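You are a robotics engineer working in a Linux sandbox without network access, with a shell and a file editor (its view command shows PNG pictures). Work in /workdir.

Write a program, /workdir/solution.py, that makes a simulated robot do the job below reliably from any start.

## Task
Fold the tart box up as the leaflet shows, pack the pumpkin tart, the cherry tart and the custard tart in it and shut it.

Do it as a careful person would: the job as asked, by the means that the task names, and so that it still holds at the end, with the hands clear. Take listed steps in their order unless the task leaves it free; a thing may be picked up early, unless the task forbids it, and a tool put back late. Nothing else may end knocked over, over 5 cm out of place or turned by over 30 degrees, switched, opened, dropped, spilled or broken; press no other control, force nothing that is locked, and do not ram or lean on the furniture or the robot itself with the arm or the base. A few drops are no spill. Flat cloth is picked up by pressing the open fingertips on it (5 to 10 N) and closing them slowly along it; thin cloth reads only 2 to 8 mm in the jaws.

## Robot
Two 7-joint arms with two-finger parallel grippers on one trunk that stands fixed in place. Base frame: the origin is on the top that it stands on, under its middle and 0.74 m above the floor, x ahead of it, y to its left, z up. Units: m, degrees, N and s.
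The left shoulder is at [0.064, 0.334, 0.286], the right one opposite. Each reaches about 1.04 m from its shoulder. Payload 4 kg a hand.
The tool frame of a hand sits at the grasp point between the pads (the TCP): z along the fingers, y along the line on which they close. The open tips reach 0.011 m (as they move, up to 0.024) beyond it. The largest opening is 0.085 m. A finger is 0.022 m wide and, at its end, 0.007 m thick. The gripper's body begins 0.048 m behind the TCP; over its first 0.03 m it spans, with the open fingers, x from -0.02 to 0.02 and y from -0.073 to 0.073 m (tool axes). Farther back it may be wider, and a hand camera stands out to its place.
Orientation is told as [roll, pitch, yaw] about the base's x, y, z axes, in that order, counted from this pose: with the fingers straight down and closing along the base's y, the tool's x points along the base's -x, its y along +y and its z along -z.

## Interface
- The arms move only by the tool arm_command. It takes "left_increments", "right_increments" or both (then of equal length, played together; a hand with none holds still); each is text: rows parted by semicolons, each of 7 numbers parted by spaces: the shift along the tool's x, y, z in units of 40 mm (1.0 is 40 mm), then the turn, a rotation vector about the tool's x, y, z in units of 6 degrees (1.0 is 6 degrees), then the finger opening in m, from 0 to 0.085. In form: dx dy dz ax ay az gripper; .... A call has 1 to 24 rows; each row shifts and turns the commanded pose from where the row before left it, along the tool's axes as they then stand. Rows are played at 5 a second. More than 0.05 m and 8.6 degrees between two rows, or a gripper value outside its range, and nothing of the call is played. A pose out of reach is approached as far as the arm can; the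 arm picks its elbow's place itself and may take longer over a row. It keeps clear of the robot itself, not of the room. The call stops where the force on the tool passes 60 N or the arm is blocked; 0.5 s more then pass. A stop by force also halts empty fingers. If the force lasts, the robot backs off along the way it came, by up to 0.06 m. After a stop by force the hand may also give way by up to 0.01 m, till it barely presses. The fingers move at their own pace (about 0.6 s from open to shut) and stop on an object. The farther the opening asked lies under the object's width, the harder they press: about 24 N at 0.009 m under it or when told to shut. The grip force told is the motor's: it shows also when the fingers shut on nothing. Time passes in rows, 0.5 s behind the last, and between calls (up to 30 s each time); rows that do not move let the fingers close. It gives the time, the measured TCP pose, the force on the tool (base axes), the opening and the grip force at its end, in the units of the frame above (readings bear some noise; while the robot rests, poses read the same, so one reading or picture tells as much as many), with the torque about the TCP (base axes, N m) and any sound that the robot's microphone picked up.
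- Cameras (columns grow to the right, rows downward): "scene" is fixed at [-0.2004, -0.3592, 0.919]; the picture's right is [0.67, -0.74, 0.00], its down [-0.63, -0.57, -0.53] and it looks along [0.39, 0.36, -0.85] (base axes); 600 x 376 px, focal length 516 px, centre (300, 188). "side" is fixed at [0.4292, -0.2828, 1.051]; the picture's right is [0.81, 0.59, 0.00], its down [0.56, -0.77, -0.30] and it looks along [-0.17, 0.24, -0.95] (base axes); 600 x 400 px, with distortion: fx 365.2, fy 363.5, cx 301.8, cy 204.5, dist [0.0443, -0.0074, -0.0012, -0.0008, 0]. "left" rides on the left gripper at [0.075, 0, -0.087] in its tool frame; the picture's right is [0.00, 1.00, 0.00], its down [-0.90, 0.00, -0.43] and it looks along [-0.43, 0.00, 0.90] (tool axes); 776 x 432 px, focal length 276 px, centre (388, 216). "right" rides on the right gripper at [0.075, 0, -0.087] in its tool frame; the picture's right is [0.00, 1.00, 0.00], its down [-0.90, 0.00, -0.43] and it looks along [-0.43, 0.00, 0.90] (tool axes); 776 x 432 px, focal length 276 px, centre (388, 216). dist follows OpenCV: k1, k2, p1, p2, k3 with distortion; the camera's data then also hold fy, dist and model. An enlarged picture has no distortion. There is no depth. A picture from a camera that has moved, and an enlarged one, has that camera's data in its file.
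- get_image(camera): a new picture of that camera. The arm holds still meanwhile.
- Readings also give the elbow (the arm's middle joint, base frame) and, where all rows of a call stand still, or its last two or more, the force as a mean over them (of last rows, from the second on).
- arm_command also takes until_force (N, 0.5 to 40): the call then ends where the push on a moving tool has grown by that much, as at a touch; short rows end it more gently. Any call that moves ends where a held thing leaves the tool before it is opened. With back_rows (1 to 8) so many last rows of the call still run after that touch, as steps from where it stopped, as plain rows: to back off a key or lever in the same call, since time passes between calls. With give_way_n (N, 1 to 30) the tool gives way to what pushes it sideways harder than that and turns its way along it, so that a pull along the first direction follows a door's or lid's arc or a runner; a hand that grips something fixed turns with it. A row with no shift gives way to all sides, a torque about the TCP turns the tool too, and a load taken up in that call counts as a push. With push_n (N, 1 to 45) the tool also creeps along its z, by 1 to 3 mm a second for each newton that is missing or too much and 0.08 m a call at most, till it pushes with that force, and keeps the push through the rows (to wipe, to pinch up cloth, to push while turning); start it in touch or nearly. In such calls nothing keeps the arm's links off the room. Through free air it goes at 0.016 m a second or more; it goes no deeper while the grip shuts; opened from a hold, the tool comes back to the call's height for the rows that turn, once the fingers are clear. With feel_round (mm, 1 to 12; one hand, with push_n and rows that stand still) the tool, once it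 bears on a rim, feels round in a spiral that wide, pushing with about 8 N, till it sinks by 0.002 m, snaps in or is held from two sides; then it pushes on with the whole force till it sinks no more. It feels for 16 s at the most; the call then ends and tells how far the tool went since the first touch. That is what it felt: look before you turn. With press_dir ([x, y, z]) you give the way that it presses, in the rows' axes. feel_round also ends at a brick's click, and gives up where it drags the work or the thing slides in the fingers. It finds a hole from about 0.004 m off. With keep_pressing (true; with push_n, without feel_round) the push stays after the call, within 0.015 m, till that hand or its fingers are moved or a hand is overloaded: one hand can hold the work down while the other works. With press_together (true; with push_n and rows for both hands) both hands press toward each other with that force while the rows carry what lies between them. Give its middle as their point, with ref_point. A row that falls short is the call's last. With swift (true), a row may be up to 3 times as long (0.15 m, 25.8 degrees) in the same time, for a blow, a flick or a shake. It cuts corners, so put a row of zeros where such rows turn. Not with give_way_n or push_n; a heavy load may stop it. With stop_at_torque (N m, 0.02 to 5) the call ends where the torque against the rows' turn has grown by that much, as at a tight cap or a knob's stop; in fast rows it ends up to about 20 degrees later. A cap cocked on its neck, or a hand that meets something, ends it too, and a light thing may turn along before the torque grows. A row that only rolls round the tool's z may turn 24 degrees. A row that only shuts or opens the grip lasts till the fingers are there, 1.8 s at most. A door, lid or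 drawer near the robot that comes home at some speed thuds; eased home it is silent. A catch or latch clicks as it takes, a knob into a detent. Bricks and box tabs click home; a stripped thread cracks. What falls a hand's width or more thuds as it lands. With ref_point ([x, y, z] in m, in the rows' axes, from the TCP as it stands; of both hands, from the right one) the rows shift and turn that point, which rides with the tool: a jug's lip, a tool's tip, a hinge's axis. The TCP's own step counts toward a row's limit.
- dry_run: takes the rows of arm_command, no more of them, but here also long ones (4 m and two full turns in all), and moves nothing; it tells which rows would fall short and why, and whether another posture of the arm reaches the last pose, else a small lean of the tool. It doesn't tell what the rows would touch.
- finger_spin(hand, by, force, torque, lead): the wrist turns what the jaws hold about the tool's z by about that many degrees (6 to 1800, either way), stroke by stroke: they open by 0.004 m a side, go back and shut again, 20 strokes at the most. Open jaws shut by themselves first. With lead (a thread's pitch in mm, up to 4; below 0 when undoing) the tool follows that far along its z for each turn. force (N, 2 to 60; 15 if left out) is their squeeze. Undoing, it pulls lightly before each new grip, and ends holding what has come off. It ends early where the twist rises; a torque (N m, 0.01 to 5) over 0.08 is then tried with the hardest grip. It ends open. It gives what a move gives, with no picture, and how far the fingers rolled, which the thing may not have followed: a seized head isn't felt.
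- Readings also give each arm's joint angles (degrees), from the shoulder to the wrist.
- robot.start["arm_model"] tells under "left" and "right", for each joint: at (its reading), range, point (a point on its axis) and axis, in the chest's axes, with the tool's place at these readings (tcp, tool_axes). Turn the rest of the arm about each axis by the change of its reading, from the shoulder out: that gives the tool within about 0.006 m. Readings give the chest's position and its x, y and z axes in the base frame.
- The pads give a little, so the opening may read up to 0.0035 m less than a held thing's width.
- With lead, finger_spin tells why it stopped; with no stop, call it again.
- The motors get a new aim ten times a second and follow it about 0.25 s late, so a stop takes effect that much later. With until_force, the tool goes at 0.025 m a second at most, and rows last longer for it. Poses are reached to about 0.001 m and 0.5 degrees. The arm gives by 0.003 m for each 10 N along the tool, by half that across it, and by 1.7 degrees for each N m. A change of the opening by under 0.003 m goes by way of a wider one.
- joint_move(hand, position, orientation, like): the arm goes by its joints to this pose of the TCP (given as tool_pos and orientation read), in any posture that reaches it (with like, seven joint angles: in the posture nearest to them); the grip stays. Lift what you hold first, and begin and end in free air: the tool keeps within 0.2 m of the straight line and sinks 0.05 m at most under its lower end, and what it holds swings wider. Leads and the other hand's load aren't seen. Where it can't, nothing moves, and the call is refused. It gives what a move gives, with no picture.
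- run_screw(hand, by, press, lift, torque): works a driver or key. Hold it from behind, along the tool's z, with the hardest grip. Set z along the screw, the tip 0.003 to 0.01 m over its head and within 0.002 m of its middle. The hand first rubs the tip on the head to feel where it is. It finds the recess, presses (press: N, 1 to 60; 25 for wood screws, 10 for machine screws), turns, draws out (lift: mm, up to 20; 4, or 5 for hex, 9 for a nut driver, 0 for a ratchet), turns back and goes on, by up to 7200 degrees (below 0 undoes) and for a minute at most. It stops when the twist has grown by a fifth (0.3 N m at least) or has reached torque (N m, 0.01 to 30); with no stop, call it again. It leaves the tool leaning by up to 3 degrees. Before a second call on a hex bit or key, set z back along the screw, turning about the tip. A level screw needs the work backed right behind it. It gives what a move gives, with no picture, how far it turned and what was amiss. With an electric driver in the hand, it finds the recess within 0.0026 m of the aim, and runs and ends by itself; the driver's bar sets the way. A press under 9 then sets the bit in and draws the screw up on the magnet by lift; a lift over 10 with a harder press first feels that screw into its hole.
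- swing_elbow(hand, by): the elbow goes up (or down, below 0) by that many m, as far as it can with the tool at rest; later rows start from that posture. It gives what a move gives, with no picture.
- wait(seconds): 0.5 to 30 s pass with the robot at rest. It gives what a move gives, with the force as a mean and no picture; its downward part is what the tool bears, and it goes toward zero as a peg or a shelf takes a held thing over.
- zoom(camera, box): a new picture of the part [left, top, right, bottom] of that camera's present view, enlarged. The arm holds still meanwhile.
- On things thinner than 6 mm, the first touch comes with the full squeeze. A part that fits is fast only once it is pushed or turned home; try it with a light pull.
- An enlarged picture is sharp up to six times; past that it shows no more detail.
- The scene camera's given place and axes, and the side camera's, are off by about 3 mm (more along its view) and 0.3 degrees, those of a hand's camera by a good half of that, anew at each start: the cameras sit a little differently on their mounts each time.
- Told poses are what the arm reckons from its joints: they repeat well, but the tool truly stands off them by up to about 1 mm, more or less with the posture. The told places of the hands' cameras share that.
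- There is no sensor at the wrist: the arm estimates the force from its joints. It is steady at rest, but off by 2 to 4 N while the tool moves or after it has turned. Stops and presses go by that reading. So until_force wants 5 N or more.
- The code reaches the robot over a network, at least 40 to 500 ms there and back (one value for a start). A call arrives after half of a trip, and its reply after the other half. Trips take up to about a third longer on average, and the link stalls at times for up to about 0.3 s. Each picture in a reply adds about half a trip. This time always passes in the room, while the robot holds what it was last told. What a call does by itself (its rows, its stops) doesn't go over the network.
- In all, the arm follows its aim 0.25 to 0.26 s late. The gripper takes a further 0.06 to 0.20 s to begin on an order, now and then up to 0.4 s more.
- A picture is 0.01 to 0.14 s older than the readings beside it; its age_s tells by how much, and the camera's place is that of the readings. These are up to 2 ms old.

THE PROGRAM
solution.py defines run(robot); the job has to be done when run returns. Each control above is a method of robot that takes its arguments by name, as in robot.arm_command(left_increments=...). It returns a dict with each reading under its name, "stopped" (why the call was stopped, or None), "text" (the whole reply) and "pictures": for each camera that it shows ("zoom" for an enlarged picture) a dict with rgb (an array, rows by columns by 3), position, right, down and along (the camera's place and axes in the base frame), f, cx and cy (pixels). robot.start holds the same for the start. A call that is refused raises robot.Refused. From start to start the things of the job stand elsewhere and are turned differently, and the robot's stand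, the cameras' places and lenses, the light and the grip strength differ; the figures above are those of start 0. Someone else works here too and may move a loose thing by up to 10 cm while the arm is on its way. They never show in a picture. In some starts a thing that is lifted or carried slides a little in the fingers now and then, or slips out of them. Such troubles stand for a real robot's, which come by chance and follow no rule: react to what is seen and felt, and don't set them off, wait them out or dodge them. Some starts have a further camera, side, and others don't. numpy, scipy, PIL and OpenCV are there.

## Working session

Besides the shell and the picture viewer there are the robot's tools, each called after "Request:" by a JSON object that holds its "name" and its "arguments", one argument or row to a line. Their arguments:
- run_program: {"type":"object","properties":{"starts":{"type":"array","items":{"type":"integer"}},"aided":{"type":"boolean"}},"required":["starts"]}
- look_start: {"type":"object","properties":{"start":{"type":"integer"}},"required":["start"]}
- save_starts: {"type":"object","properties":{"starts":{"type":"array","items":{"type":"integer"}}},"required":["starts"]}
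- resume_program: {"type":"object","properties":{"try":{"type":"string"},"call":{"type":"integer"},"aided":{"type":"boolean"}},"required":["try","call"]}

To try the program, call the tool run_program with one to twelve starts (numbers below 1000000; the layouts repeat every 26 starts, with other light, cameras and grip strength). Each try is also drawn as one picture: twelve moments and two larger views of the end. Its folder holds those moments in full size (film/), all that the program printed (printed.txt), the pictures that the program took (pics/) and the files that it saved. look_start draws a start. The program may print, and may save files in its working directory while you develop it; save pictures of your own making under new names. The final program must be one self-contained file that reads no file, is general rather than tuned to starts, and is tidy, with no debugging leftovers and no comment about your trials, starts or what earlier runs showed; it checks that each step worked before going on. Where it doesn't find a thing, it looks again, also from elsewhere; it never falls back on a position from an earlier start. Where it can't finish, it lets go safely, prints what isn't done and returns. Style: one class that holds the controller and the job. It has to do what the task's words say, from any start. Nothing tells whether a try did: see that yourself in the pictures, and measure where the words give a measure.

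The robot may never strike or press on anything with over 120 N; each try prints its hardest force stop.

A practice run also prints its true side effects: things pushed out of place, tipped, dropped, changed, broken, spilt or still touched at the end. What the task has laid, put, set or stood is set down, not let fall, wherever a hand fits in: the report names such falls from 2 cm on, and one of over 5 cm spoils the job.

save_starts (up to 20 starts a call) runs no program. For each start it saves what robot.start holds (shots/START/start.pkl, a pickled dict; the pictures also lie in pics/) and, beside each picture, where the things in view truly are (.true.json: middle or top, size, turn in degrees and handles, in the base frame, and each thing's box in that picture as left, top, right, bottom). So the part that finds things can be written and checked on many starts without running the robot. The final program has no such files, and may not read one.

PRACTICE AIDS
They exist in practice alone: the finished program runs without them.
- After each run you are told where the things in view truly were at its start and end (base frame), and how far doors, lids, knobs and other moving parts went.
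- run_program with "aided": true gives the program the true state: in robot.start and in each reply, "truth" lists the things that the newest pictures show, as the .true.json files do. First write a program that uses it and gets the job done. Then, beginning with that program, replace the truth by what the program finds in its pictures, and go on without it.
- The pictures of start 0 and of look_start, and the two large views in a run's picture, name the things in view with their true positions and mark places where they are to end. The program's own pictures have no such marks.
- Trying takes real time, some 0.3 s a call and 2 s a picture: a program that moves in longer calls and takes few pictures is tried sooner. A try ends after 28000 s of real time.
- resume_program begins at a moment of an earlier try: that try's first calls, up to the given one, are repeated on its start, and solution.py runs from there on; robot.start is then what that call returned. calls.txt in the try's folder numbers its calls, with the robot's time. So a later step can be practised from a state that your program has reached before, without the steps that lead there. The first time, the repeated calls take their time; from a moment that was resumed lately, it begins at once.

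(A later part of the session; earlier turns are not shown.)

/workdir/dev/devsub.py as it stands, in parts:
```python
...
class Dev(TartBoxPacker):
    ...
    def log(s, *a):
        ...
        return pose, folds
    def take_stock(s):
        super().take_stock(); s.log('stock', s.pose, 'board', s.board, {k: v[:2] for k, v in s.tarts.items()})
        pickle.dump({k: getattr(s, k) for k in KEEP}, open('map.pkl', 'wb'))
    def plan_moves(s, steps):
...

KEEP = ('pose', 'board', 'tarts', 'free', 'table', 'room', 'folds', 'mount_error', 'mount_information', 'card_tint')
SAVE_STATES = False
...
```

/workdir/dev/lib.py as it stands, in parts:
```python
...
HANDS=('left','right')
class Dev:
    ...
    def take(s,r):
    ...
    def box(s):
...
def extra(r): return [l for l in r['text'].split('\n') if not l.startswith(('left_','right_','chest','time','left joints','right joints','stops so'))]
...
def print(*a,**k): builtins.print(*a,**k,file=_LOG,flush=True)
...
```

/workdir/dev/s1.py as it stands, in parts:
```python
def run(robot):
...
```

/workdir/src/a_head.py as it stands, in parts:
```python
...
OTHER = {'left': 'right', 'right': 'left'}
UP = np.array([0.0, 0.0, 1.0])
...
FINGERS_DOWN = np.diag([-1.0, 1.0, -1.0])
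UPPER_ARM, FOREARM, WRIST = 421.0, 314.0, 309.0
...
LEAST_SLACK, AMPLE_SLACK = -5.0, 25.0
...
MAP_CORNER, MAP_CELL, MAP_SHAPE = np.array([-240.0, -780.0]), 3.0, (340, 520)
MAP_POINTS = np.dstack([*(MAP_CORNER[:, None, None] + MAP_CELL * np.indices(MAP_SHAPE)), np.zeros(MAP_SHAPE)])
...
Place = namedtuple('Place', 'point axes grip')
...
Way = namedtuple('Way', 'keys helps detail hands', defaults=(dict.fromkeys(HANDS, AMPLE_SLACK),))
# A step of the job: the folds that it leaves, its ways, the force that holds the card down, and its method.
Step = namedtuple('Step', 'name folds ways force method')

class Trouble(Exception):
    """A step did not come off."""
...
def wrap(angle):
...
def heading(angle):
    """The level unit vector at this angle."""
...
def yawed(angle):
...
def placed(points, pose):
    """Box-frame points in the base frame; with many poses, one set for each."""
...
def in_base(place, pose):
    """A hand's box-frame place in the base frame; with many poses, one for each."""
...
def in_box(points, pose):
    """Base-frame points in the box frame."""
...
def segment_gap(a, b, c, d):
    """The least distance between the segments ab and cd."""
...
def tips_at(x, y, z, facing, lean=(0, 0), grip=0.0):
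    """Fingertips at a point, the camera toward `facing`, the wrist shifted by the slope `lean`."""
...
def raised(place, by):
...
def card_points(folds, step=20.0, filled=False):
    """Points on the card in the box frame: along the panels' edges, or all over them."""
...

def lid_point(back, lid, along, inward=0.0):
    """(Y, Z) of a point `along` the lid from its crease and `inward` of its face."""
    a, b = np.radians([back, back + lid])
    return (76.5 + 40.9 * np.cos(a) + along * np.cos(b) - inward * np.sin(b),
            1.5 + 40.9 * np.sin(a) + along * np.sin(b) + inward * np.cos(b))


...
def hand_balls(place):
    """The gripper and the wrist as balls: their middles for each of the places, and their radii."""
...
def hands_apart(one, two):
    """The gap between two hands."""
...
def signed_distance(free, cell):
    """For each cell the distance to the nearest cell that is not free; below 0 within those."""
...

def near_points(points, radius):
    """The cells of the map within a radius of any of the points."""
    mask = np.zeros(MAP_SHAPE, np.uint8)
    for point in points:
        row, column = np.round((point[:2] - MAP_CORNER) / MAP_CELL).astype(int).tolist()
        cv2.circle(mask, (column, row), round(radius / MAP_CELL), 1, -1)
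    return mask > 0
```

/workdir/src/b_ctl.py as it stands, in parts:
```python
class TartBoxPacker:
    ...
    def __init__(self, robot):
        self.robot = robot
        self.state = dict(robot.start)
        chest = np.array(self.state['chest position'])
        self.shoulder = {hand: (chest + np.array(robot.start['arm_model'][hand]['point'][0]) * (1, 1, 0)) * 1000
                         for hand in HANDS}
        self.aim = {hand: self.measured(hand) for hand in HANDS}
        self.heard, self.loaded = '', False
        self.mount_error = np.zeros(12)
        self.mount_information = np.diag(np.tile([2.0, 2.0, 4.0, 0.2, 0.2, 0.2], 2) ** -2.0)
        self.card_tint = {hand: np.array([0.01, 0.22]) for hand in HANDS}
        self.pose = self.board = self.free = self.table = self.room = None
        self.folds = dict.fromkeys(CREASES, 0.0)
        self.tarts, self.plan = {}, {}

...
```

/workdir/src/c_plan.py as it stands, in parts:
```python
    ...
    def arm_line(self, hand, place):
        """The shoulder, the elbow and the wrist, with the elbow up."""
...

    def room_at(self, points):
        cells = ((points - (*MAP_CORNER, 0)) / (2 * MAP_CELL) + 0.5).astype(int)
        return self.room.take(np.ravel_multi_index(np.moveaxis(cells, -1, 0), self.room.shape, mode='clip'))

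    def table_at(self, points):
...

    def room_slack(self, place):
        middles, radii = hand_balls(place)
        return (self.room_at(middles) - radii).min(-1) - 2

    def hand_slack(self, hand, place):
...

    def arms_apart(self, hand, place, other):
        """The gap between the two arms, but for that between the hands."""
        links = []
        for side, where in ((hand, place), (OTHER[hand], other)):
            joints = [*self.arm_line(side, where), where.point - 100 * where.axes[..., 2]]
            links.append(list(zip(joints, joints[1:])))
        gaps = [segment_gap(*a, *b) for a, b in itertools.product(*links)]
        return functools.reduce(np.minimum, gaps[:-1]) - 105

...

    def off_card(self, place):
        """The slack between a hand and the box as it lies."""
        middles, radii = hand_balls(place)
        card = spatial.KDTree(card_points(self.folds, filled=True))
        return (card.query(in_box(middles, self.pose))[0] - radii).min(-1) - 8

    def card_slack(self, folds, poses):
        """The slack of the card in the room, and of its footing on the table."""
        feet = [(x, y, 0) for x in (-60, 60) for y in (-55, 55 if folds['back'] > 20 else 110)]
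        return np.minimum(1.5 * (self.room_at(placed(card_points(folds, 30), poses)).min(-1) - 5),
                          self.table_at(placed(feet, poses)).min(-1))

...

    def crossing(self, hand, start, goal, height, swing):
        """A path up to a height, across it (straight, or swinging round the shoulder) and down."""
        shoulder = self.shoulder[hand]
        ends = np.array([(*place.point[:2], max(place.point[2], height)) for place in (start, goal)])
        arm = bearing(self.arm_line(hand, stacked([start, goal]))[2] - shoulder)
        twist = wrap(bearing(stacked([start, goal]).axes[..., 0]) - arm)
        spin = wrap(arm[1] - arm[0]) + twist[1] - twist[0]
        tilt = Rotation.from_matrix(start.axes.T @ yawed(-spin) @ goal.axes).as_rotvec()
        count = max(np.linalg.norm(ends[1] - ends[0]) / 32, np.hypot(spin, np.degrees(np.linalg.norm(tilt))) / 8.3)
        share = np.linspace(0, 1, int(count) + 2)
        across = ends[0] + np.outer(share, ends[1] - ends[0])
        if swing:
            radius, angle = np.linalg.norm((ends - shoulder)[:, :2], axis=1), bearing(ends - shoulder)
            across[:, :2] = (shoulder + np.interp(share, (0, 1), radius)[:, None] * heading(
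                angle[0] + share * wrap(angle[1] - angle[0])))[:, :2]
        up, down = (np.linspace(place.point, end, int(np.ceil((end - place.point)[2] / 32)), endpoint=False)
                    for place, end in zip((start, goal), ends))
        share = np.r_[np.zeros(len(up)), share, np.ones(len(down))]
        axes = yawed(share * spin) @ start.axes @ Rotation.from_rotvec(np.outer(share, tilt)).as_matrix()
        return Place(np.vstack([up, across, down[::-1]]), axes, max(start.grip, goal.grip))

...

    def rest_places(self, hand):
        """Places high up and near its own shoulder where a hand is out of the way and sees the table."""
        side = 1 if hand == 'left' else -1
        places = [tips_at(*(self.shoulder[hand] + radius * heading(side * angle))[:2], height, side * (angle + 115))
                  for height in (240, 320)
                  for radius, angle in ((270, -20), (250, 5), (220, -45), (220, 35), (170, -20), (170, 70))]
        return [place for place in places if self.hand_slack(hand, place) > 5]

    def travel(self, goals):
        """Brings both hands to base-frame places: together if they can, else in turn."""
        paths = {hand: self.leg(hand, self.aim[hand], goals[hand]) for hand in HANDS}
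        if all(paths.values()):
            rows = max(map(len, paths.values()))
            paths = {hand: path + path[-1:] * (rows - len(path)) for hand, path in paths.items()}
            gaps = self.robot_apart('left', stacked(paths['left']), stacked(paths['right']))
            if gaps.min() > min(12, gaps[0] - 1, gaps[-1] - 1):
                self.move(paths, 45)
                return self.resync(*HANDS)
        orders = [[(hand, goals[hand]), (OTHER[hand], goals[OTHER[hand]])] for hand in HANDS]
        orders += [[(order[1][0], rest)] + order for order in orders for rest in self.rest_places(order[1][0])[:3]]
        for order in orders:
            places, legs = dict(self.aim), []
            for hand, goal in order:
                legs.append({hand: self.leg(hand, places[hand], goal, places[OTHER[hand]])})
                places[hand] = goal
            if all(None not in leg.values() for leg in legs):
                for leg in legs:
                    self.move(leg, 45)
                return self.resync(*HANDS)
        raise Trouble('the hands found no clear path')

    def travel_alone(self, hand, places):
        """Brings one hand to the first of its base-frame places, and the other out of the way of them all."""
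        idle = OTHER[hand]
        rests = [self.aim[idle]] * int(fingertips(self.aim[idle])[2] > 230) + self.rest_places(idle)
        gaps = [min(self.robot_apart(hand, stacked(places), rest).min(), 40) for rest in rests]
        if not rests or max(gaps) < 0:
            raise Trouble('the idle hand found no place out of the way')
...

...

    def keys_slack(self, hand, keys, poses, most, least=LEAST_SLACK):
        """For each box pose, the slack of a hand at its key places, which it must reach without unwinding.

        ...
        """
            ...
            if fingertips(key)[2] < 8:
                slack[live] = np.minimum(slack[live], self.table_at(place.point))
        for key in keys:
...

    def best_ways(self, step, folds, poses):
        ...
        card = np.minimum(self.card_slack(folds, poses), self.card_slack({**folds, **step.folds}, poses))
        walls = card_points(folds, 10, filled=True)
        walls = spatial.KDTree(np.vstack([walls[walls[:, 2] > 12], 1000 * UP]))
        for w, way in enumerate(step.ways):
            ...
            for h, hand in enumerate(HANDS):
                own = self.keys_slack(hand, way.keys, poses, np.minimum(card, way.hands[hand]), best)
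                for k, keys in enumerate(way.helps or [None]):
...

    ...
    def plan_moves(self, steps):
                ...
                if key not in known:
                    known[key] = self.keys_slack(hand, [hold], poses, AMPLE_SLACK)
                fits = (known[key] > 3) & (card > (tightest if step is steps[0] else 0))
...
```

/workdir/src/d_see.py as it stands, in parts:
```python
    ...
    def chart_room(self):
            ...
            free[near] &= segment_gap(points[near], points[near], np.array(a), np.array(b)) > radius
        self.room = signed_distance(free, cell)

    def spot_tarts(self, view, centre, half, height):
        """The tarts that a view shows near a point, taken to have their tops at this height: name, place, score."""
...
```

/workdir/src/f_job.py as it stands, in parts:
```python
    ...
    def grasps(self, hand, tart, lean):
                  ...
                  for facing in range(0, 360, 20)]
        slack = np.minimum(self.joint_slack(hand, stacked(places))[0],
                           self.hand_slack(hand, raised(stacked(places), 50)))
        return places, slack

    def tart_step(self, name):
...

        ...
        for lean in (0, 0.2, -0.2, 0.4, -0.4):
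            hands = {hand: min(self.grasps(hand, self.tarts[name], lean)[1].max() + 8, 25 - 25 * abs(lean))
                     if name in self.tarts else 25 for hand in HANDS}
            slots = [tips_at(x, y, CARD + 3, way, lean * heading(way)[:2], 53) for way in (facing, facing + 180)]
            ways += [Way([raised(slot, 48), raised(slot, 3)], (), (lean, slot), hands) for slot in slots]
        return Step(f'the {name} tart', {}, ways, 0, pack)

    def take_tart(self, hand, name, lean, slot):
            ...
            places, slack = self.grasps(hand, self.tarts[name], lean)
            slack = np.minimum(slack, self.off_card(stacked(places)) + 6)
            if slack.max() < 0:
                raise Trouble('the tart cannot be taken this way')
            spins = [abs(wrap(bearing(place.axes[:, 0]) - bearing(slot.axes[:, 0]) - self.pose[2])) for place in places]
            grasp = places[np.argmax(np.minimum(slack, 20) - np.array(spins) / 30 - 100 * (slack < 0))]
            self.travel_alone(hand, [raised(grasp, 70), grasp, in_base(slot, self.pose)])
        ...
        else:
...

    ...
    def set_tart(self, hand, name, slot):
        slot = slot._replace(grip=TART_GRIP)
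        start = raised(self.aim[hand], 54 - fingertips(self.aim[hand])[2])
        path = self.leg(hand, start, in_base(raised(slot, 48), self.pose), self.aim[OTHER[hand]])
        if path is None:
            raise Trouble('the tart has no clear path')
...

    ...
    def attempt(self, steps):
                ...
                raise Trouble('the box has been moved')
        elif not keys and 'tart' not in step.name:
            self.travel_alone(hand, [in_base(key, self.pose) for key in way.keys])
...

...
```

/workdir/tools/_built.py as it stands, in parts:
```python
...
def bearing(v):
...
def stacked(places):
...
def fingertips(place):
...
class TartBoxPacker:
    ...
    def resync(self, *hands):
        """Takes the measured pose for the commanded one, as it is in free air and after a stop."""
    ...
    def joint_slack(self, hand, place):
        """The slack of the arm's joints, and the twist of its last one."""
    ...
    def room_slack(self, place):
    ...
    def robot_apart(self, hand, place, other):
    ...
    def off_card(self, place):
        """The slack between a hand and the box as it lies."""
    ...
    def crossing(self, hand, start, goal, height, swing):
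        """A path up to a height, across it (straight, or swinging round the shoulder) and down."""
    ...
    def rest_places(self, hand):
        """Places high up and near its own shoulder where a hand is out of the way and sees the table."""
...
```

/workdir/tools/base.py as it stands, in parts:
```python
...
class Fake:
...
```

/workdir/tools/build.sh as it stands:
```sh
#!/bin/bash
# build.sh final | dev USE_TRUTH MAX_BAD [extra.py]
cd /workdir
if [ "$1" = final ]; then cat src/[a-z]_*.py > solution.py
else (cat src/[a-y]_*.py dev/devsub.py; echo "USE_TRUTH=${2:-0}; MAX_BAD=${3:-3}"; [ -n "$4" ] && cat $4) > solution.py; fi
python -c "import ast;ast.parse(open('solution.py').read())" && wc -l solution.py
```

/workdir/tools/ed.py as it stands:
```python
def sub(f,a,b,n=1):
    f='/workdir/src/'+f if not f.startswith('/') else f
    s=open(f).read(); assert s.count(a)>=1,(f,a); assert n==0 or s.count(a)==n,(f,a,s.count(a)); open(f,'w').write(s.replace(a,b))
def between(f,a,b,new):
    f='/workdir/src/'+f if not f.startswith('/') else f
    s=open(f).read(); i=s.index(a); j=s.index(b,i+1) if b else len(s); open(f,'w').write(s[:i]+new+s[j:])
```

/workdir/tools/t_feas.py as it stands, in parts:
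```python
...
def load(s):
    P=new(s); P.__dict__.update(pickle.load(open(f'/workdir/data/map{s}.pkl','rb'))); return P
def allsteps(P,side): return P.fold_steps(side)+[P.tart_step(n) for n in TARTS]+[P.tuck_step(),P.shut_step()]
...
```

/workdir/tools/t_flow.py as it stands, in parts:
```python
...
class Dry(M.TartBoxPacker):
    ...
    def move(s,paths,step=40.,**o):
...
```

```bash
cd /workdir/tools; head -12 /tmp/a.txt | cut -c1-160; cat > t_dbg.py <<'E'
import sys
k=int(sys.argv[1]); sys.argv=sys.argv[:1]
from t_flow import *
class D2(Dry):
    def travel(s,goals):
        try: return super().travel(goals)
        except Trouble:
            print(s.cur,'pose',s.pose)
            for h in HANDS:
                print(h,'from',fingertips(s.aim[h]),s.joint_slack(h,s.aim[h]),'to',fingertips(goals[h]),bearing(goals[h].axes[:,0]),s.joint_slack(h,goals[h]),s.room_slack(goals[h]),s.off_card(goals[h]))
                for height,swing in itertools.product((0,190,260,370),(0,1)):
                    p=s.crossing(h,s.aim[h],goals[h],height,swing); print('  ',height,swing,[round(float(x.min())) for x in (s.joint_slack(h,p)[0],s.room_slack(p),s.off_card(p),s.robot_apart(h,p,s.aim[OTHER[h]]),s.robot_apart(h,p,goals[OTHER[h]]))])
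            raise SystemExit
    def travel_alone(s,h,places):
        try: return super().travel_alone(h,places)
        except Trouble:
            print(s.cur,h,[fingertips(p).round() for p in places[::3]]); print([(fingertips(r).round(),round(float(s.robot_apart(h,stacked(places),r).min()))) for r in s.rest_places(OTHER[h])]); raise SystemExit
P=D2(Fake(pickle.load(open(f'/workdir/shots/{k}/start.pkl','rb')))); P.__dict__.update(pickle.load(open(f'/workdir/data/map{k}.pkl','rb'))); P.s=k; P.run()
E
for k in 1 8; do python t_dbg.py $k | grep -v "^    the" | sed 's/np.float64//g;s/array//g' | cut -c1-600; done
```

```text
start 0
    the left front ear ['travel', 'attempt', 'attempt'] {'apart': -4}
    the left front ear ['travel', 'attempt', 'attempt'] {'apart': -4}
    the pumpkin tart ['take_tart', 'pack', 'attempt'] {'leftr': -6}
    the pumpkin tart ['take_tart', 'pack', 'attempt'] {'leftr': -18}
    the pumpkin tart ['set_grip', 'take_tart', 'pack'] {'leftr': -24}
    the cherry tart ['take_tart', 'pack', 'attempt'] {'leftr': -6}
    the cherry tart ['take_tart', 'pack', 'attempt'] {'leftr': -18}
    the cherry tart ['set_grip', 'take_tart', 'pack'] {'leftr': -24}
    the custard tart ['take_tart', 'pack', 'attempt'] {'leftr': -6}
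    the custard tart ['take_tart', 'pack', 'attempt'] {'leftr': -18}
    the custard tart ['set_grip', 'take_tart', 'pack'] {'leftr': -24}
the pumpkin tart pose [357.22 123.3  170.75]
left from [374.09 226.93  75.  ] ((83.0927141095957), (57.10794599452895)) to [313.92 237.55 320.  ] 95.0 ((58.687728760261734), (115.00000000000003)) 129.0999755859375 252.8172065681469
   0 0 [59, 68, 33, 197, -34]
   0 1 [59, 68, 33, 196, -34]
   190 0 [59, 68, 33, 201, -34]
   190 1 [59, 68, 33, 201, -34]
   260 0 [59, 68, 33, 201, -34]
   260 1 [59, 68, 33, 201, -34]
   370 0 [49, 68, 33, 201, -34]
   370 1 [49, 68, 33, 201, -34]
right from [325.73 -70.16 215.  ] ((36.546211765567605), (-143.63585882295493)) to [250.3  384.65  88.  ] -140.0 ((19.021955459387527), (139.87190054250678)) 28.64183807373047 131.10834904643917
   0 0 [19, 26, 8, -37, -73]
   0 1 [19, 17, 8, -43, -99]
   190 0 [-1, 26, 32, -69, -73]
   190 1 [-1, 29, 32, -66, -99]
   260 0 [-24, 29, 63, -95, -73]
   260 1 [-24, 29, 63, -92, -99]
   370 0 [-72, 29, 63, -104, -105]
   370 1 [-72, 29, 63, -104, -105]
the left front ear left [([ 236., -310.,   77.]), ([ 220., -333.,   12.]), ([ 243., -316.,   12.]), ([ 274., -261.,   12.])]
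[(([ 314., -238.,  240.]), -58), (([ 309., -352.,  240.]), -34), (([ 215., -174.,  240.]), -104), (([ 220., -272.,  240.]), -100), (([ 314., -238.,  320.]), -21), (([ 309., -352.,  320.]), -28), (([ 215., -174.,  320.]), -89), (([ 220., -272.,  320.]), -83)]
```

```bash
cd /workdir; python - <<'E'
import sys; sys.path.insert(0,'tools')
from ed import *
between('c_plan.py','    def arms_apart(','    def off_card(','''    def link_gaps(self, hand, place, other):
        """The gaps between the two arms' links; the last is that between the hands, taken as rods."""
        links = []
        for side, where in ((hand, place), (OTHER[hand], other)):
            joints = [*self.arm_line(side, where), where.point - 100 * where.axes[..., 2]]
            links.append(list(zip(joints, joints[1:])))
        return np.array(np.broadcast_arrays(*(segment_gap(*a, *b) for a, b in itertools.product(*links)))) - 105

    def arms_apart(self, hand, place, other):
        return self.link_gaps(hand, place, other)[:-1].min(0)

    def robot_apart(self, hand, place, other):
        return np.minimum(self.arms_apart(hand, place, other), hands_apart(place, other))

    def chart_rests(self):
        """Finds where each hand can wait, high up near its shoulder, and maps the room that this leaves the other."""
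        for hand, side in zip(HANDS, (1, -1)):
            places = [tips_at(*(self.shoulder[hand] + radius * heading(side * angle))[:2], height, side * (angle + 115))
                      for height in (240, 320) for radius, angle in (
                          (270, -20), (250, 5), (220, -45), (220, 35), (170, -20), (170, 10), (170, 70))]
            self.rests[hand] = [place for place in places if self.hand_slack(hand, place) > 5]
            work = Place(MAP_POINTS[::4, ::4] + 90 * UP, FINGERS_DOWN, 0)
            self.elbow_room[OTHER[hand]] = np.max([self.link_gaps(OTHER[hand], work, rest).min(0)
                                                   for rest in self.rests[hand]], 0)

    def alone_slack(self, hand, place):
        """The slack that a working hand has from the other one at rest."""
        return on_map(self.elbow_room[hand], place.point - 0.7 * WRIST * place.axes[..., 2], 4)

''')
between('c_plan.py','    def room_at(','    def room_slack(','')
between('c_plan.py','    def rest_places(','    def travel(','')
sub('c_plan.py','self.room_at(middles)','on_map(self.room, middles, 2)')
sub('c_plan.py','self.room_at(placed(card_points(folds, 30), poses))','on_map(self.room, placed(card_points(folds, 30), poses), 2)')
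sub('c_plan.py','self.table_at(placed(feet, poses))','on_map(self.table, placed(feet, poses))')
sub('c_plan.py','self.table_at(place.point)','on_map(self.table, place.point)')
sub('c_plan.py','for rest in self.rest_places(order[1][0])[:3]]','for rest in self.rests[order[1][0]]]')
sub('c_plan.py','self.rest_places(idle)','self.rests[idle]')
sub('c_plan.py','if not rests or max(gaps) < 0:','if max(gaps) < 3 * LEAST_SLACK:')
sub('c_plan.py','def keys_slack(self, hand, keys, poses, most, least=LEAST_SLACK):','def keys_slack(self, hand, keys, poses, most, least=LEAST_SLACK, alone=False):')
sub('c_plan.py','''                slack[live] = np.minimum(slack[live], on_map(self.table, place.point))
''','''                slack[live] = np.minimum(slack[live], on_map(self.table, place.point))
            if alone:
                slack[live] = np.minimum(slack[live], self.alone_slack(hand, place))
''')
sub('c_plan.py','np.minimum(card, way.hands[hand]), best)','np.minimum(card, way.hands[hand]), best, not way.helps)')
sub('c_plan.py','self.keys_slack(hand, [hold], poses, AMPLE_SLACK)','self.keys_slack(hand, [hold], poses, AMPLE_SLACK, alone=True)')
sub('c_plan.py','''        walls = card_points(folds, 10, filled=True)
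''','''        if step.tart in self.tarts:
            gaps = (placed(card_points(folds, 30), poses) - self.tarts[step.tart])[..., :2]
            card = np.minimum(card, np.linalg.norm(gaps, axis=-1).min(-1) - 75)
        walls = card_points(folds, 10, filled=True)
''')
sub('a_head.py','''# A step of the job: the folds that it leaves, its ways, the force that holds the card down, and its method.
Step = namedtuple('Step', 'name folds ways force method')''','''# A step of the job: the folds that it leaves, its ways, the force that holds the card down, its method, and the
# tart that it fetches.
Step = namedtuple('Step', 'name folds ways force method tart', defaults=(None,))''')
sub('a_head.py','''def near_points(''','''def on_map(values, points, coarseness=1):
    """The values that a map of the table top, or of the room above it, has at these points."""
    cells = ((points - (*MAP_CORNER, 0)) / (coarseness * MAP_CELL) + 0.5).astype(int)[..., :values.ndim]
    return values.take(np.ravel_multi_index(np.moveaxis(cells, -1, 0), values.shape, mode='clip'))


def near_points(''')
sub('b_ctl.py','self.tarts, self.plan = {}, {}','self.tarts, self.plan, self.rests, self.elbow_room = {}, {}, {}, {}')
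sub('d_see.py','''        self.room = signed_distance(free, cell)
''','''        self.room = signed_distance(free, cell)
        self.chart_rests()
''')
sub('f_job.py','''        slack = np.minimum(self.joint_slack(hand, stacked(places))[0],
                           self.hand_slack(hand, raised(stacked(places), 50)))
        return places, slack''','''        low = stacked(places)
        return places, np.min([self.joint_slack(hand, low)[0], self.hand_slack(hand, raised(low, 50)),
                               self.alone_slack(hand, low)], 0)''')
sub('f_job.py','[1].max() + 8, 25 - 25 * abs(lean))','[1].max(), AMPLE_SLACK - 25 * abs(lean))')
sub('f_job.py','if name in self.tarts else 25 for','if name in self.tarts else AMPLE_SLACK for')
sub('f_job.py',"ways, 0, pack)","ways, 0, pack, name)")
sub('f_job.py',"if slack.max() < 0:","if slack.max() < 2 * LEAST_SLACK:")
sub('f_job.py'," - 100 * (slack < 0))]"," + 3 * np.minimum(slack, 0))]")
sub('f_job.py',"elif not keys and 'tart' not in step.name:","elif not keys and not step.tart:")
sub('/workdir/tools/t_feas.py',"'rb'))); return P","'rb'))); P.chart_rests(); return P")
sub('/workdir/tools/t_flow.py',"    def take_stock(s):\n","    def take_stock(s):\n        s.chart_rests()\n")
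sub('/workdir/dev/devsub.py',"'mount_information', 'card_tint')","'mount_information', 'card_tint', 'rests', 'elbow_room')")
E
cd tools; rm -f /tmp/plan_*; (python t_flow.py 0 1 19 25 > /tmp/a.txt 2>&1 &  python t_flow.py 7 22 8 5 >/tmp/b.txt 2>&1; wait); cat /tmp/a.txt /tmp/b.txt | grep -v "_tart', 'pack'" | cut -c1-160 | uniq | tail -50
```

```text
start 0
    the left front ear ['travel', 'attempt', 'attempt'] {'apart': -4}
  T 539 pics 102 cpu 29
start 1
the pumpkin tart: the hands found no clear path
Not done: the pumpkin tart, the cherry tart, the custard tart, the wings, the lid shut
  T 453 pics 90 cpu 57
start 19
    the left side wall ['travel', 'attempt', 'attempt'] {'rightr': -21}
    the right back ear ['play', 'hold_down', 'attempt'] {'apart': -4}
    the right back ear ['hold_down', 'attempt', 'attempt'] {'apart': -7}
    the right back ear ['play', 'fold', 'attempt'] {'apart': -5}
  T 604 pics 110 cpu 28
start 25
  T 522 pics 98 cpu 35
start 7
    the right side wall ['travel', 'travel_alone', 'shift_box'] {'rightr': -21}
  T 682 pics 126 cpu 24
start 22
  T 626 pics 122 cpu 24
start 8
the custard tart: the hands found no clear path
Not done: the custard tart, the wings, the lid shut
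  T 636 pics 122 cpu 40
start 5
    the left front ear ['travel', 'attempt', 'attempt'] {'apart': -4}
  T 555 pics 102 cpu 24
```

```bash
cd /workdir/tools; sed -i 's/s.rest_places(OTHER\[h\])/s.rests[OTHER[h]]/' t_dbg.py; for k in 1 8; do python t_dbg.py $k | grep -v "^    the" | sed 's/np.float64//g;s/array//g' | cut -c1-200; done
```

```text
the pumpkin tart pose [357.22 123.3  170.75]
left from [374.09 226.93  75.  ] ((83.0927141095957), (57.10794599452895)) to [313.92 237.55 320.  ] 95.0 ((58.687728760261734), (115.00000000000003)) 129.0999755859375 252.8172065681469
   0 0 [59, 68, 33, 197, -34]
   0 1 [59, 68, 33, 196, -34]
   190 0 [59, 68, 33, 201, -34]
   190 1 [59, 68, 33, 201, -34]
   260 0 [59, 68, 33, 201, -34]
   260 1 [59, 68, 33, 201, -34]
   370 0 [49, 68, 33, 201, -34]
   370 1 [49, 68, 33, 201, -34]
right from [325.73 -70.16 215.  ] ((36.546211765567605), (-143.63585882295493)) to [250.3  384.65  88.  ] -140.0 ((19.021955459387527), (139.87190054250678)) 28.64183807373047 131.10834904643917
   0 0 [19, 26, 8, -37, -73]
   0 1 [19, 17, 8, -43, -99]
   190 0 [-1, 26, 32, -69, -73]
   190 1 [-1, 29, 32, -66, -99]
   260 0 [-24, 29, 63, -95, -73]
   260 1 [-24, 29, 63, -92, -99]
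   370 0 [-72, 29, 63, -104, -105]
   370 1 [-72, 29, 63, -104, -105]
the custard tart pose [184.7  -84.97 354.59]
left from [308.95 351.89 240.  ] ((79.50000000000004), (114.99999999999997)) to [313.62 237.75 320.  ] 95.0 ((58.72530269485523), (115.00000000000003)) 122.0 226.86824708804622
   0 0 [59, 20, 227, 238, 16]
   0 1 [59, 20, 227, 238, 20]
   190 0 [59, 20, 227, 238, 16]
   190 1 [59, 20, 227, 238, 20]
   260 0 [59, 20, 227, 238, 16]
   260 1 [59, 20, 227, 238, 20]
   370 0 [48, 20, 227, 238, 18]
   370 1 [48, 20, 227, 238, 18]
right from [144.87 -60.11  90.  ] ((58.13216518776528), (-77.92814332148058)) to [194.95 264.51  88.  ] 100.0 ((38.42975541660178), (19.94857330699868)) 20.0 159.7238586454105
   0 0 [38, 20, -27, 21, 7]
   0 1 [38, 20, -29, 21, 2]
   190 0 [18, 20, -5, 6, 14]
   190 1 [18, 20, -4, 4, 9]
   260 0 [-6, 20, 10, -41, -11]
   260 1 [-6, 20, 10, -41, -16]
   370 0 [-55, 20, 10, -90, -96]
   370 1 [-55, 20, 10, -90, -96]
```

```bash
cd /workdir; python - <<'E'
import sys; sys.path.insert(0,'tools')
from ed import *
sub('c_plan.py','''            self.elbow_room[OTHER[hand]] = np.max([self.link_gaps(OTHER[hand], work, rest).min(0)
                                                   for rest in self.rests[hand]], 0)''','''            gaps = np.array([self.link_gaps(OTHER[hand], work, rest).min(0) for rest in self.rests[hand]])
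            self.elbow_room[OTHER[hand]] = np.minimum.accumulate(gaps[..., ::side], 2)[..., ::side].max(0)''')
between('c_plan.py','    def off_card(','    def card_slack(','''    def off_card(self, place, card):
        """The slack between a hand and the standing parts of the box."""
        middles, radii = hand_balls(place)
        return (card.query(in_box(middles, self.pose))[0] - radii).min(-1) - 8

''')
sub('a_head.py','''def lid_point(''','''def card_above(folds, height):
    """The points of the card above a height, made ready for distance queries."""
    points = card_points(folds, 12, filled=True)
    return spatial.KDTree(np.vstack([points[points[:, 2] > height], 2000 * UP]))


def lid_point(''')
sub('c_plan.py','''        walls = card_points(folds, 10, filled=True)
        walls = spatial.KDTree(np.vstack([walls[walls[:, 2] > 12], 1000 * UP]))
''','''        walls = card_above(folds, 12)
''')
between('c_plan.py','    def crossing(','    def travel(','''    def crossing(self, hand, start, goal, height, bulge):
        """A path up to a height, across it in a bow, and down."""
        ends = np.array([(*place.point[:2], max(place.point[2], height)) for place in (start, goal)])
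        arm = bearing(self.arm_line(hand, stacked([start, goal]))[2] - self.shoulder[hand])
        twist = wrap(bearing(stacked([start, goal]).axes[..., 0]) - arm)
        spin = wrap(arm[1] - arm[0]) + twist[1] - twist[0]
        tilt = Rotation.from_matrix(start.axes.T @ yawed(-spin) @ goal.axes).as_rotvec()
        count = max(np.hypot(np.linalg.norm(ends[1] - ends[0]), 3 * bulge) / 34,
                    np.hypot(spin, np.degrees(np.linalg.norm(tilt))) / 8.3)
        share = np.linspace(0, 1, int(count) + 2)
        across = ends[0] + np.outer(share, ends[1] - ends[0]) + np.outer(
            bulge * np.sin(np.pi * share), heading(bearing(ends[1] - ends[0]) + 90))
        up, down = (np.linspace(place.point, end, int(np.ceil((end - place.point)[2] / 34)), endpoint=False)
                    for place, end in zip((start, goal), ends))
        share = np.r_[np.zeros(len(up)), share, np.ones(len(down))]
        axes = yawed(share * spin) @ start.axes @ Rotation.from_rotvec(np.outer(share, tilt)).as_matrix()
        return Place(np.vstack([up, across, down[::-1]]), axes, max(start.grip, goal.grip))

    def leg(self, hand, start, goal, other=None):
        """The best path of one hand past the room, the card and the other hand, and its cost."""
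        best, card = (np.inf, None), card_above(self.folds, 50)
        for height, bulge in itertools.product((0, 130, 170, 210, 260, 370), (0, 50, -50, 120, -120)):
            path = self.crossing(hand, start, goal, height, bulge)
            rows = np.arange(len(path.point))
            if len(rows) + 0.5 >= best[0]:
                continue
            slack = np.minimum(self.hand_slack(hand, path), self.off_card(path, card))
            if other is not None:
                slack = np.minimum(slack, self.robot_apart(hand, path, other))
            # A tight start or goal excuses the rows next to it.
            excuse = np.maximum(8 - slack[0] - 1.5 * rows, min(8 - slack[-1], 16) - 1.5 * rows[::-1])
            least = (slack + excuse.clip(0)).min()
            cost = len(rows) + 50 * np.exp(-least / 5) if least > LEAST_SLACK else np.inf
            if cost < best[0]:
                best = (cost, [Place(point, axes, goal.grip) for point, axes in zip(path.point, path.axes)])
        return best

''')
between('c_plan.py','    def travel(','    def travel_alone(','''    def travel(self, goals):
        """Brings both hands to base-frame places: together if they can, else in turn, if need be by way of a rest."""
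        paths = {hand: self.leg(hand, self.aim[hand], goals[hand])[1] for hand in HANDS}
        if all(paths.values()):
            rows = max(map(len, paths.values()))
            paths = {hand: path + path[-1:] * (rows - len(path)) for hand, path in paths.items()}
            gaps = self.robot_apart('left', stacked(paths['left']), stacked(paths['right']))
            if gaps.min() > min(15, gaps[0] - 1, gaps[-1] - 1):
                self.move(paths, 45)
                return self.resync(*HANDS)
        orders = [[(hand, goals[hand]), (OTHER[hand], goals[OTHER[hand]])] for hand in HANDS]
        orders += [[(order[1][0], rest)] + order for order in orders for rest in self.rests[order[1][0]]]
        best = (np.inf, [])
        for order in orders:
            places, total, legs = dict(self.aim), 0, []
            for hand, goal in order:
                if total < best[0]:
                    cost, path = self.leg(hand, places[hand], goal, places[OTHER[hand]])
                    places[hand], total, legs = goal, total + cost, legs + [{hand: path}]
            best = min(best, (total, legs), key=lambda option: option[0])
        if not best[1]:
            raise Trouble('the hands found no clear path')
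        for leg in best[1]:
            self.move(leg, 45)
        return self.resync(*HANDS)

''')
sub('f_job.py',"self.off_card(stacked(places)) + 6)","self.off_card(stacked(places), card_above(self.folds, 12)) + 6)")
sub('f_job.py',"self.aim[OTHER[hand]])\n        if path is None","self.aim[OTHER[hand]])[1]\n        if path is None")
sub('f_job.py',"raised(self.aim[hand], 54 - fingertips","raised(self.aim[hand], 52 - fingertips")
sub('f_job.py',"in_base(raised(slot, 48), self.pose), self.aim","in_base(raised(slot, 46), self.pose), self.aim")
E
cd tools; rm -f /tmp/plan_*; (python t_flow.py 0 1 19 25 > /tmp/a.txt 2>&1 &  python t_flow.py 7 22 8 5 >/tmp/b.txt 2>&1; wait); cat /tmp/a.txt /tmp/b.txt | grep -v "_tart', 'pack'" | cut -c1-160 | uniq | tail -40
```

```text
start 0
  T 536 pics 102 cpu 28
start 1
  T 583 pics 106 cpu 39
start 19
    the left side wall ['travel', 'attempt', 'attempt'] {'rightr': -21}
    the right back ear ['play', 'hold_down', 'attempt'] {'apart': -4}
    the right back ear ['hold_down', 'attempt', 'attempt'] {'apart': -7}
    the right back ear ['play', 'fold', 'attempt'] {'apart': -5}
  T 582 pics 110 cpu 26
start 25
  T 513 pics 98 cpu 35
start 7
    the right side wall ['travel', 'travel_alone', 'shift_box'] {'rightr': -21}
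  T 663 pics 126 cpu 23
start 22
  T 614 pics 122 cpu 21
start 8
  T 664 pics 126 cpu 23
start 5
  T 546 pics 102 cpu 26
```

```bash
cd /workdir; tools/build.sh dev 1 2
```

```text
1694 solution.py
```

Request:
{"name": "run_program", "arguments": {
  "starts": [0,1,7],
  "aided": true
}}

```text
start 0: the program crashed; ended at 21 s after 11 calls; force stops 0; side effects: none; picture: runs/046_start0/film.png
truly, at the start (base frame, m): tart box middle [0.212, 0.1, 0.002], turned 54.0 degrees; pumpkin tart middle [0.342, -0.288, 0.019], turned 44.0 degrees; tart box inside top [0.21, 0.101, 0.003], turned 54.0 degrees; cherry tart middle [0.283, -0.226, 0.019], turned 44.0 degrees; custard tart middle [0.223, -0.164, 0.019], turned 44.0 degrees; tart box inner wall middle [0.329, 0.016, 0.002], turned to 0.0 degrees (shut 90.0, open 0.0); tart box wall top middle [0.31, 0.03, 0.002], turned to -0.0 degrees (shut 90.0, open 0.0); tart box front wall middle [0.291, 0.044, 0.002], turned to -0.0 degrees (shut 90.0, open 0.0); tart board middle [0.283, -0.226, 0.005], turned 44.0 degrees; tart box right front ear middle [0.353, 0.128, 0.002], turned to -0.0 degrees (shut 90.0, open 0.0); tart box left front ear middle [0.231, -0.042, 0.002], turned to -0.0 degrees (shut 90.0, open 0.0); tart box right side middle [0.273, 0.185, 0.002], turned to 0.0 degrees (shut 90.0, open 0.0); tart box left side middle [0.151, 0.015, 0.002], turned to 0.0 degrees (shut 90.0, open 0.0); tart box back wall middle [0.133, 0.157, 0.002], turned to -0.0 degrees (shut 90.0, open 0.0); tart box right back ear middle [0.194, 0.241, 0.002], turned to 0.0 degrees (shut 90.0, open 0.0); tart box left back ear middle [0.072, 0.072, 0.002], turned to 0.0 degrees (shut 90.0,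 open 0.0)
truly, at the end (base frame, m): tart box middle [0.212, 0.1, 0.002], turned 54.0 degrees; pumpkin tart middle [0.342, -0.288, 0.019], turned 44.0 degrees; tart box inside top [0.21, 0.101, 0.003], turned 54.0 degrees; cherry tart middle [0.283, -0.226, 0.019], turned 44.0 degrees; custard tart middle [0.223, -0.164, 0.019], turned 44.0 degrees; tart box right front ear middle [0.353, 0.128, 0.002], turned to -0.0 degrees (shut 90.0, open 0.0); tart box right side middle [0.273, 0.185, 0.002], turned to 0.0 degrees (shut 90.0, open 0.0); tart board middle [0.283, -0.226, 0.005], turned 44.0 degrees; tart box front wall middle [0.291, 0.044, 0.002], turned to -0.0 degrees (shut 90.0, open 0.0); tart box wall top middle [0.31, 0.03, 0.002], turned to -0.0 degrees (shut 90.0, open 0.0); tart box inner wall middle [0.329, 0.016, 0.002], turned to 0.0 degrees (shut 90.0, open 0.0); tart box left front ear middle [0.231, -0.042, 0.002], turned to -0.0 degrees (shut 90.0, open 0.0); tart box right back ear middle [0.194, 0.241, 0.002], turned to 0.0 degrees (shut 90.0, open 0.0); tart box back wall middle [0.133, 0.157, 0.002], turned to -0.0 degrees (shut 90.0, open 0.0); tart box left side middle [0.151, 0.015, 0.002], turned to 0.0 degrees (shut 90.0, open 0.0); tart box right lid wing middle [0.111, 0.289, 0.002], turned to 0.0 degrees (shut 90.0, open 0.0)
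truly, parts that move: tart box inner wall turns from 90 (shut) to 0 (open) degrees: 0 at the start, 0 to 0 on the way, 0 at the end; tart box wall top turns from 90 (shut) to 0 (open) degrees: -0 at the start, -0 to -0 on the way, -0 at the end; tart box front wall turns from 90 (shut) to 0 (open) degrees: -0 at the start, -0 to -0 on the way, -0 at the end; tart box right front ear turns from 90 (shut) to 0 (open) degrees: -0 at the start, -0 to -0 on the way, -0 at the end; tart box left front ear turns from 90 (shut) to 0 (open) degrees: -0 at the start, -0 to -0 on the way, -0 at the end; tart box right side turns from 90 (shut) to 0 (open) degrees: 0 at the start, 0 to 0 on the way, 0 at the end; tart box left side turns from 90 (shut) to 0 (open) degrees: 0 at the start, 0 to 0 on the way, 0 at the end; tart box back wall turns from 90 (shut) to 0 (open) degrees: -0 at the start, -0 to -0 on the way, -0 at the end
Traceback (most recent call last):
  File "solution.py", line 1693, in run
    P.log('END', fl(P.folds), 'real %.0f' % (time.time() - P.t0)); P.dump()
                                                                   ~~~~~~^^
  File "solution.py", line 1641, in dump
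    pickle.dump({k: getattr(s, k) for k in KEEP}, open(f'state.pkl', 'wb'))
    ~~~~~~~~~~~^^^^^^^^^^^^^^^^^^^^^^^^^^^^^^^^^^^^^^^^^^^^^^^^^^^^^^^^^^^^
_pickle.PicklingError: Can't pickle <class '<run_path>.Place'>: import of module '<run_path>' failed

start 1: the program crashed; ended at 25 s after 13 calls; force stops 0; side effects: none; picture: runs/046_start1/film.png
truly, at the start (base frame, m): tart box middle [0.124, 0.177, 0.002], turned -169.0 degrees; pumpkin tart middle [0.252, 0.385, 0.019], turned -4.0 degrees; tart box inside top [0.125, 0.176, 0.003], turned -169.0 degrees; cherry tart middle [0.258, 0.471, 0.019], turned -4.0 degrees; custard tart middle [0.265, 0.556, 0.019], turned -4.0 degrees; tart box leaflet middle [0.57, 0.052, 0.133], turned -103.0 degrees; tart box left back ear middle [0.245, 0.102, 0.002], turned to 0.0 degrees (shut 90.0, open 0.0); tart box left lid wing middle [0.253, 0.006, 0.002], turned to 0.0 degrees (shut 90.0, open 0.0); tart board middle [0.258, 0.471, 0.005], turned -4.0 degrees; tart box left side middle [0.227, 0.197, 0.002], turned to 0.0 degrees (shut 90.0, open 0.0); tart box lid middle [0.159, -0.009, 0.002], turned to 0.0 degrees (shut 90.0, open 0.0); tart box back wall middle [0.142, 0.082, 0.002], turned to -0.0 degrees (shut 90.0, open 0.0); tart box lid flap middle [0.175, -0.095, 0.002], turned to 0.0 degrees (shut 90.0, open 0.0); tart box left front ear middle [0.209, 0.294, 0.002], turned to -0.0 degrees (shut 90.0, open 0.0); tart box right lid wing middle [0.066, -0.029, 0.002], turned to 0.0 degrees (shut 90.0, open 0.0)
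truly, at the end (base frame, m): tart box middle [0.124, 0.177, 0.002], turned -169.0 degrees; pumpkin tart middle [0.252, 0.385, 0.019], turned -4.0 degrees; tart box inside top [0.125, 0.176, 0.003], turned -169.0 degrees; cherry tart middle [0.258, 0.471, 0.019], turned -4.0 degrees; custard tart middle [0.265, 0.556, 0.019], turned -4.0 degrees; tart board middle [0.258, 0.471, 0.005], turned -4.0 degrees; tart box lid flap middle [0.175, -0.095, 0.002], turned to 0.0 degrees (shut 90.0, open 0.0); tart box left lid wing middle [0.253, 0.006, 0.002], turned to 0.0 degrees (shut 90.0, open 0.0); tart box left front ear middle [0.209, 0.294, 0.002], turned to -0.0 degrees (shut 90.0, open 0.0); tart box lid middle [0.159, -0.009, 0.002], turned to 0.0 degrees (shut 90.0, open 0.0); tart box leaflet middle [0.57, 0.052, 0.133], turned -103.0 degrees; tart box inner wall middle [0.098, 0.32, 0.002], turned to 0.0 degrees (shut 90.0, open 0.0); tart box wall top middle [0.102, 0.297, 0.002], turned to -0.0 degrees (shut 90.0, open 0.0); tart box front wall middle [0.106, 0.273, 0.002], turned to -0.0 degrees (shut 90.0, open 0.0); tart box left back ear middle [0.245, 0.102, 0.002], turned to 0.0 degrees (shut 90.0, open 0.0)
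truly, parts that move: tart box left back ear turns from 90 (shut) to 0 (open) degrees: 0 at the start, 0 to 0 on the way, 0 at the end; tart box left lid wing turns from 90 (shut) to 0 (open) degrees: 0 at the start, 0 to 0 on the way, 0 at the end; tart box left side turns from 90 (shut) to 0 (open) degrees: 0 at the start, 0 to 0 on the way, 0 at the end; tart box lid turns from 90 (shut) to 0 (open) degrees: 0 at the start, 0 to 0 on the way, 0 at the end; tart box back wall turns from 90 (shut) to 0 (open) degrees: -0 at the start, -0 to -0 on the way, -0 at the end; tart box lid flap turns from 90 (shut) to 0 (open) degrees: 0 at the start, 0 to 0 on the way, 0 at the end; tart box left front ear turns from 90 (shut) to 0 (open) degrees: -0 at the start, -0 to -0 on the way, -0 at the end; tart box right lid wing turns from 90 (shut) to 0 (open) degrees: 0 at the start, 0 to 0 on the way, 0 at the end
Traceback (most recent call last):
  File "solution.py", line 1693, in run
    P.log('END', fl(P.folds), 'real %.0f' % (time.time() - P.t0)); P.dump()
                                                                   ~~~~~~^^
  File "solution.py", line 1641, in dump
    pickle.dump({k: getattr(s, k) for k in KEEP}, open(f'state.pkl', 'wb'))
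    ~~~~~~~~~~~^^^^^^^^^^^^^^^^^^^^^^^^^^^^^^^^^^^^^^^^^^^^^^^^^^^^^^^^^^^^
_pickle.PicklingError: Can't pickle <class '<run_path>.Place'>: import of module '<run_path>' failed

start 7: the program crashed; ended at 21 s after 13 calls; force stops 0; side effects: none; picture: runs/046_start7/film.png
truly, at the start (base frame, m): tart box middle [0.114, 0.179, 0.002], turned -132.0 degrees; pumpkin tart middle [0.299, 0.386, 0.019], turned -63.0 degrees; tart box inside top [0.116, 0.178, 0.003], turned -132.0 degrees; cherry tart middle [0.375, 0.425, 0.019], turned -63.0 degrees; custard tart middle [0.452, 0.464, 0.019], turned -63.0 degrees; tart box leaflet middle [0.461, -0.044, 0.133], turned -137.0 degrees; tart board middle [0.375, 0.425, 0.005], turned -63.0 degrees; tart box left lid wing middle [0.321, 0.123, 0.002], turned to 0.0 degrees (shut 90.0, open 0.0); tart box lid flap middle [0.321, -0.004, 0.002], turned to 0.0 degrees (shut 90.0, open 0.0); tart box lid middle [0.256, 0.054, 0.002], turned to 0.0 degrees (shut 90.0, open 0.0); tart box left back ear middle [0.256, 0.193, 0.002], turned to 0.0 degrees (shut 90.0, open 0.0); tart box back wall middle [0.187, 0.115, 0.002], turned to -0.0 degrees (shut 90.0, open 0.0); tart box right lid wing middle [0.195, -0.019, 0.002], turned to 0.0 degrees (shut 90.0, open 0.0); tart box right back ear middle [0.117, 0.037, 0.002], turned to 0.0 degrees (shut 90.0, open 0.0); tart box left side middle [0.184, 0.258, 0.002], turned to 0.0 degrees (shut 90.0, open 0.0); tart box right side middle [0.045, 0.101, 0.002], turned to 0.0 degrees (shut 90.0, open 0.0)
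truly, at the end (base frame, m): tart box middle [0.114, 0.179, 0.002], turned -132.0 degrees; pumpkin tart middle [0.299, 0.386, 0.019], turned -63.0 degrees; tart box inside top [0.116, 0.178, 0.003], turned -132.0 degrees; cherry tart middle [0.375, 0.425, 0.019], turned -63.0 degrees; custard tart middle [0.452, 0.464, 0.019], turned -63.0 degrees; tart box leaflet middle [0.461, -0.044, 0.133], turned -137.0 degrees; tart board middle [0.375, 0.425, 0.005], turned -63.0 degrees; tart box lid flap middle [0.321, -0.004, 0.002], turned to 0.0 degrees (shut 90.0, open 0.0); tart box right lid wing middle [0.195, -0.019, 0.002], turned to 0.0 degrees (shut 90.0, open 0.0); tart box lid middle [0.256, 0.054, 0.002], turned to 0.0 degrees (shut 90.0, open 0.0); tart box left back ear middle [0.256, 0.193, 0.002], turned to 0.0 degrees (shut 90.0, open 0.0); tart box left side middle [0.184, 0.258, 0.002], turned to 0.0 degrees (shut 90.0, open 0.0)
truly, parts that move: tart box left lid wing turns from 90 (shut) to 0 (open) degrees: 0 at the start, 0 to 0 on the way, 0 at the end; tart box lid flap turns from 90 (shut) to 0 (open) degrees: 0 at the start, 0 to 0 on the way, 0 at the end; tart box lid turns from 90 (shut) to 0 (open) degrees: 0 at the start, 0 to 0 on the way, 0 at the end; tart box left back ear turns from 90 (shut) to 0 (open) degrees: 0 at the start, 0 to 0 on the way, 0 at the end; tart box back wall turns from 90 (shut) to 0 (open) degrees: -0 at the start, -0 to -0 on the way, -0 at the end; tart box right lid wing turns from 90 (shut) to 0 (open) degrees: 0 at the start, 0 to 0 on the way, 0 at the end; tart box right back ear turns from 90 (shut) to 0 (open) degrees: 0 at the start, 0 to 0 on the way, 0 at the end; tart box left side turns from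 90 (shut) to 0 (open) degrees: 0 at the start, 0 to 0 on the way, 0 at the end
Traceback (most recent call last):
  File "solution.py", line 1693, in run
    P.log('END', fl(P.folds), 'real %.0f' % (time.time() - P.t0)); P.dump()
                                                                   ~~~~~~^^
  File "solution.py", line 1641, in dump
    pickle.dump({k: getattr(s, k) for k in KEEP}, open(f'state.pkl', 'wb'))
    ~~~~~~~~~~~^^^^^^^^^^^^^^^^^^^^^^^^^^^^^^^^^^^^^^^^^^^^^^^^^^^^^^^^^^^^
_pickle.PicklingError: Can't pickle <class '<run_path>.Place'>: import of module '<run_path>' failed
```

```bash
cd /workdir; sed -i "s/, 'card_tint', 'rests', 'elbow_room')/, 'card_tint')/" dev/devsub.py; sed -i '/SAVE_STATES/d' dev/devsub.py; tools/build.sh dev 1 2; cat runs/046_start*/log.txt | grep stock | sed 's/array//g'
```

```text
1692 solution.py
[11 t20] stock [212.6 100.   54.3] board [ 282.8 -228.2  -45. ] {'custard': ([ 223.2, -165. ]), 'cherry': ([ 282.8, -228.2]), 'pumpkin': ([ 344.7, -287.4])}
    self.take_stock()
  File "solution.py", line 1659, in take_stock
[13 t24] stock [ 123.2  177.  -169.3] board [256.6 469.9  87. ] {'pumpkin': ([250.1, 384.2]), 'cherry': ([256.6, 469.9]), 'custard': ([264.4, 554.9])}
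    self.take_stock()
  File "solution.py", line 1659, in take_stock
[13 t21] stock [ 113.5  179.1 -131.6] board [375.  425.4  27. ] {'pumpkin': ([297.6, 387.1]), 'cherry': ([375. , 425.4]), 'custard': ([451.7, 463. ])}
    self.take_stock()
  File "solution.py", line 1659, in take_stock
```

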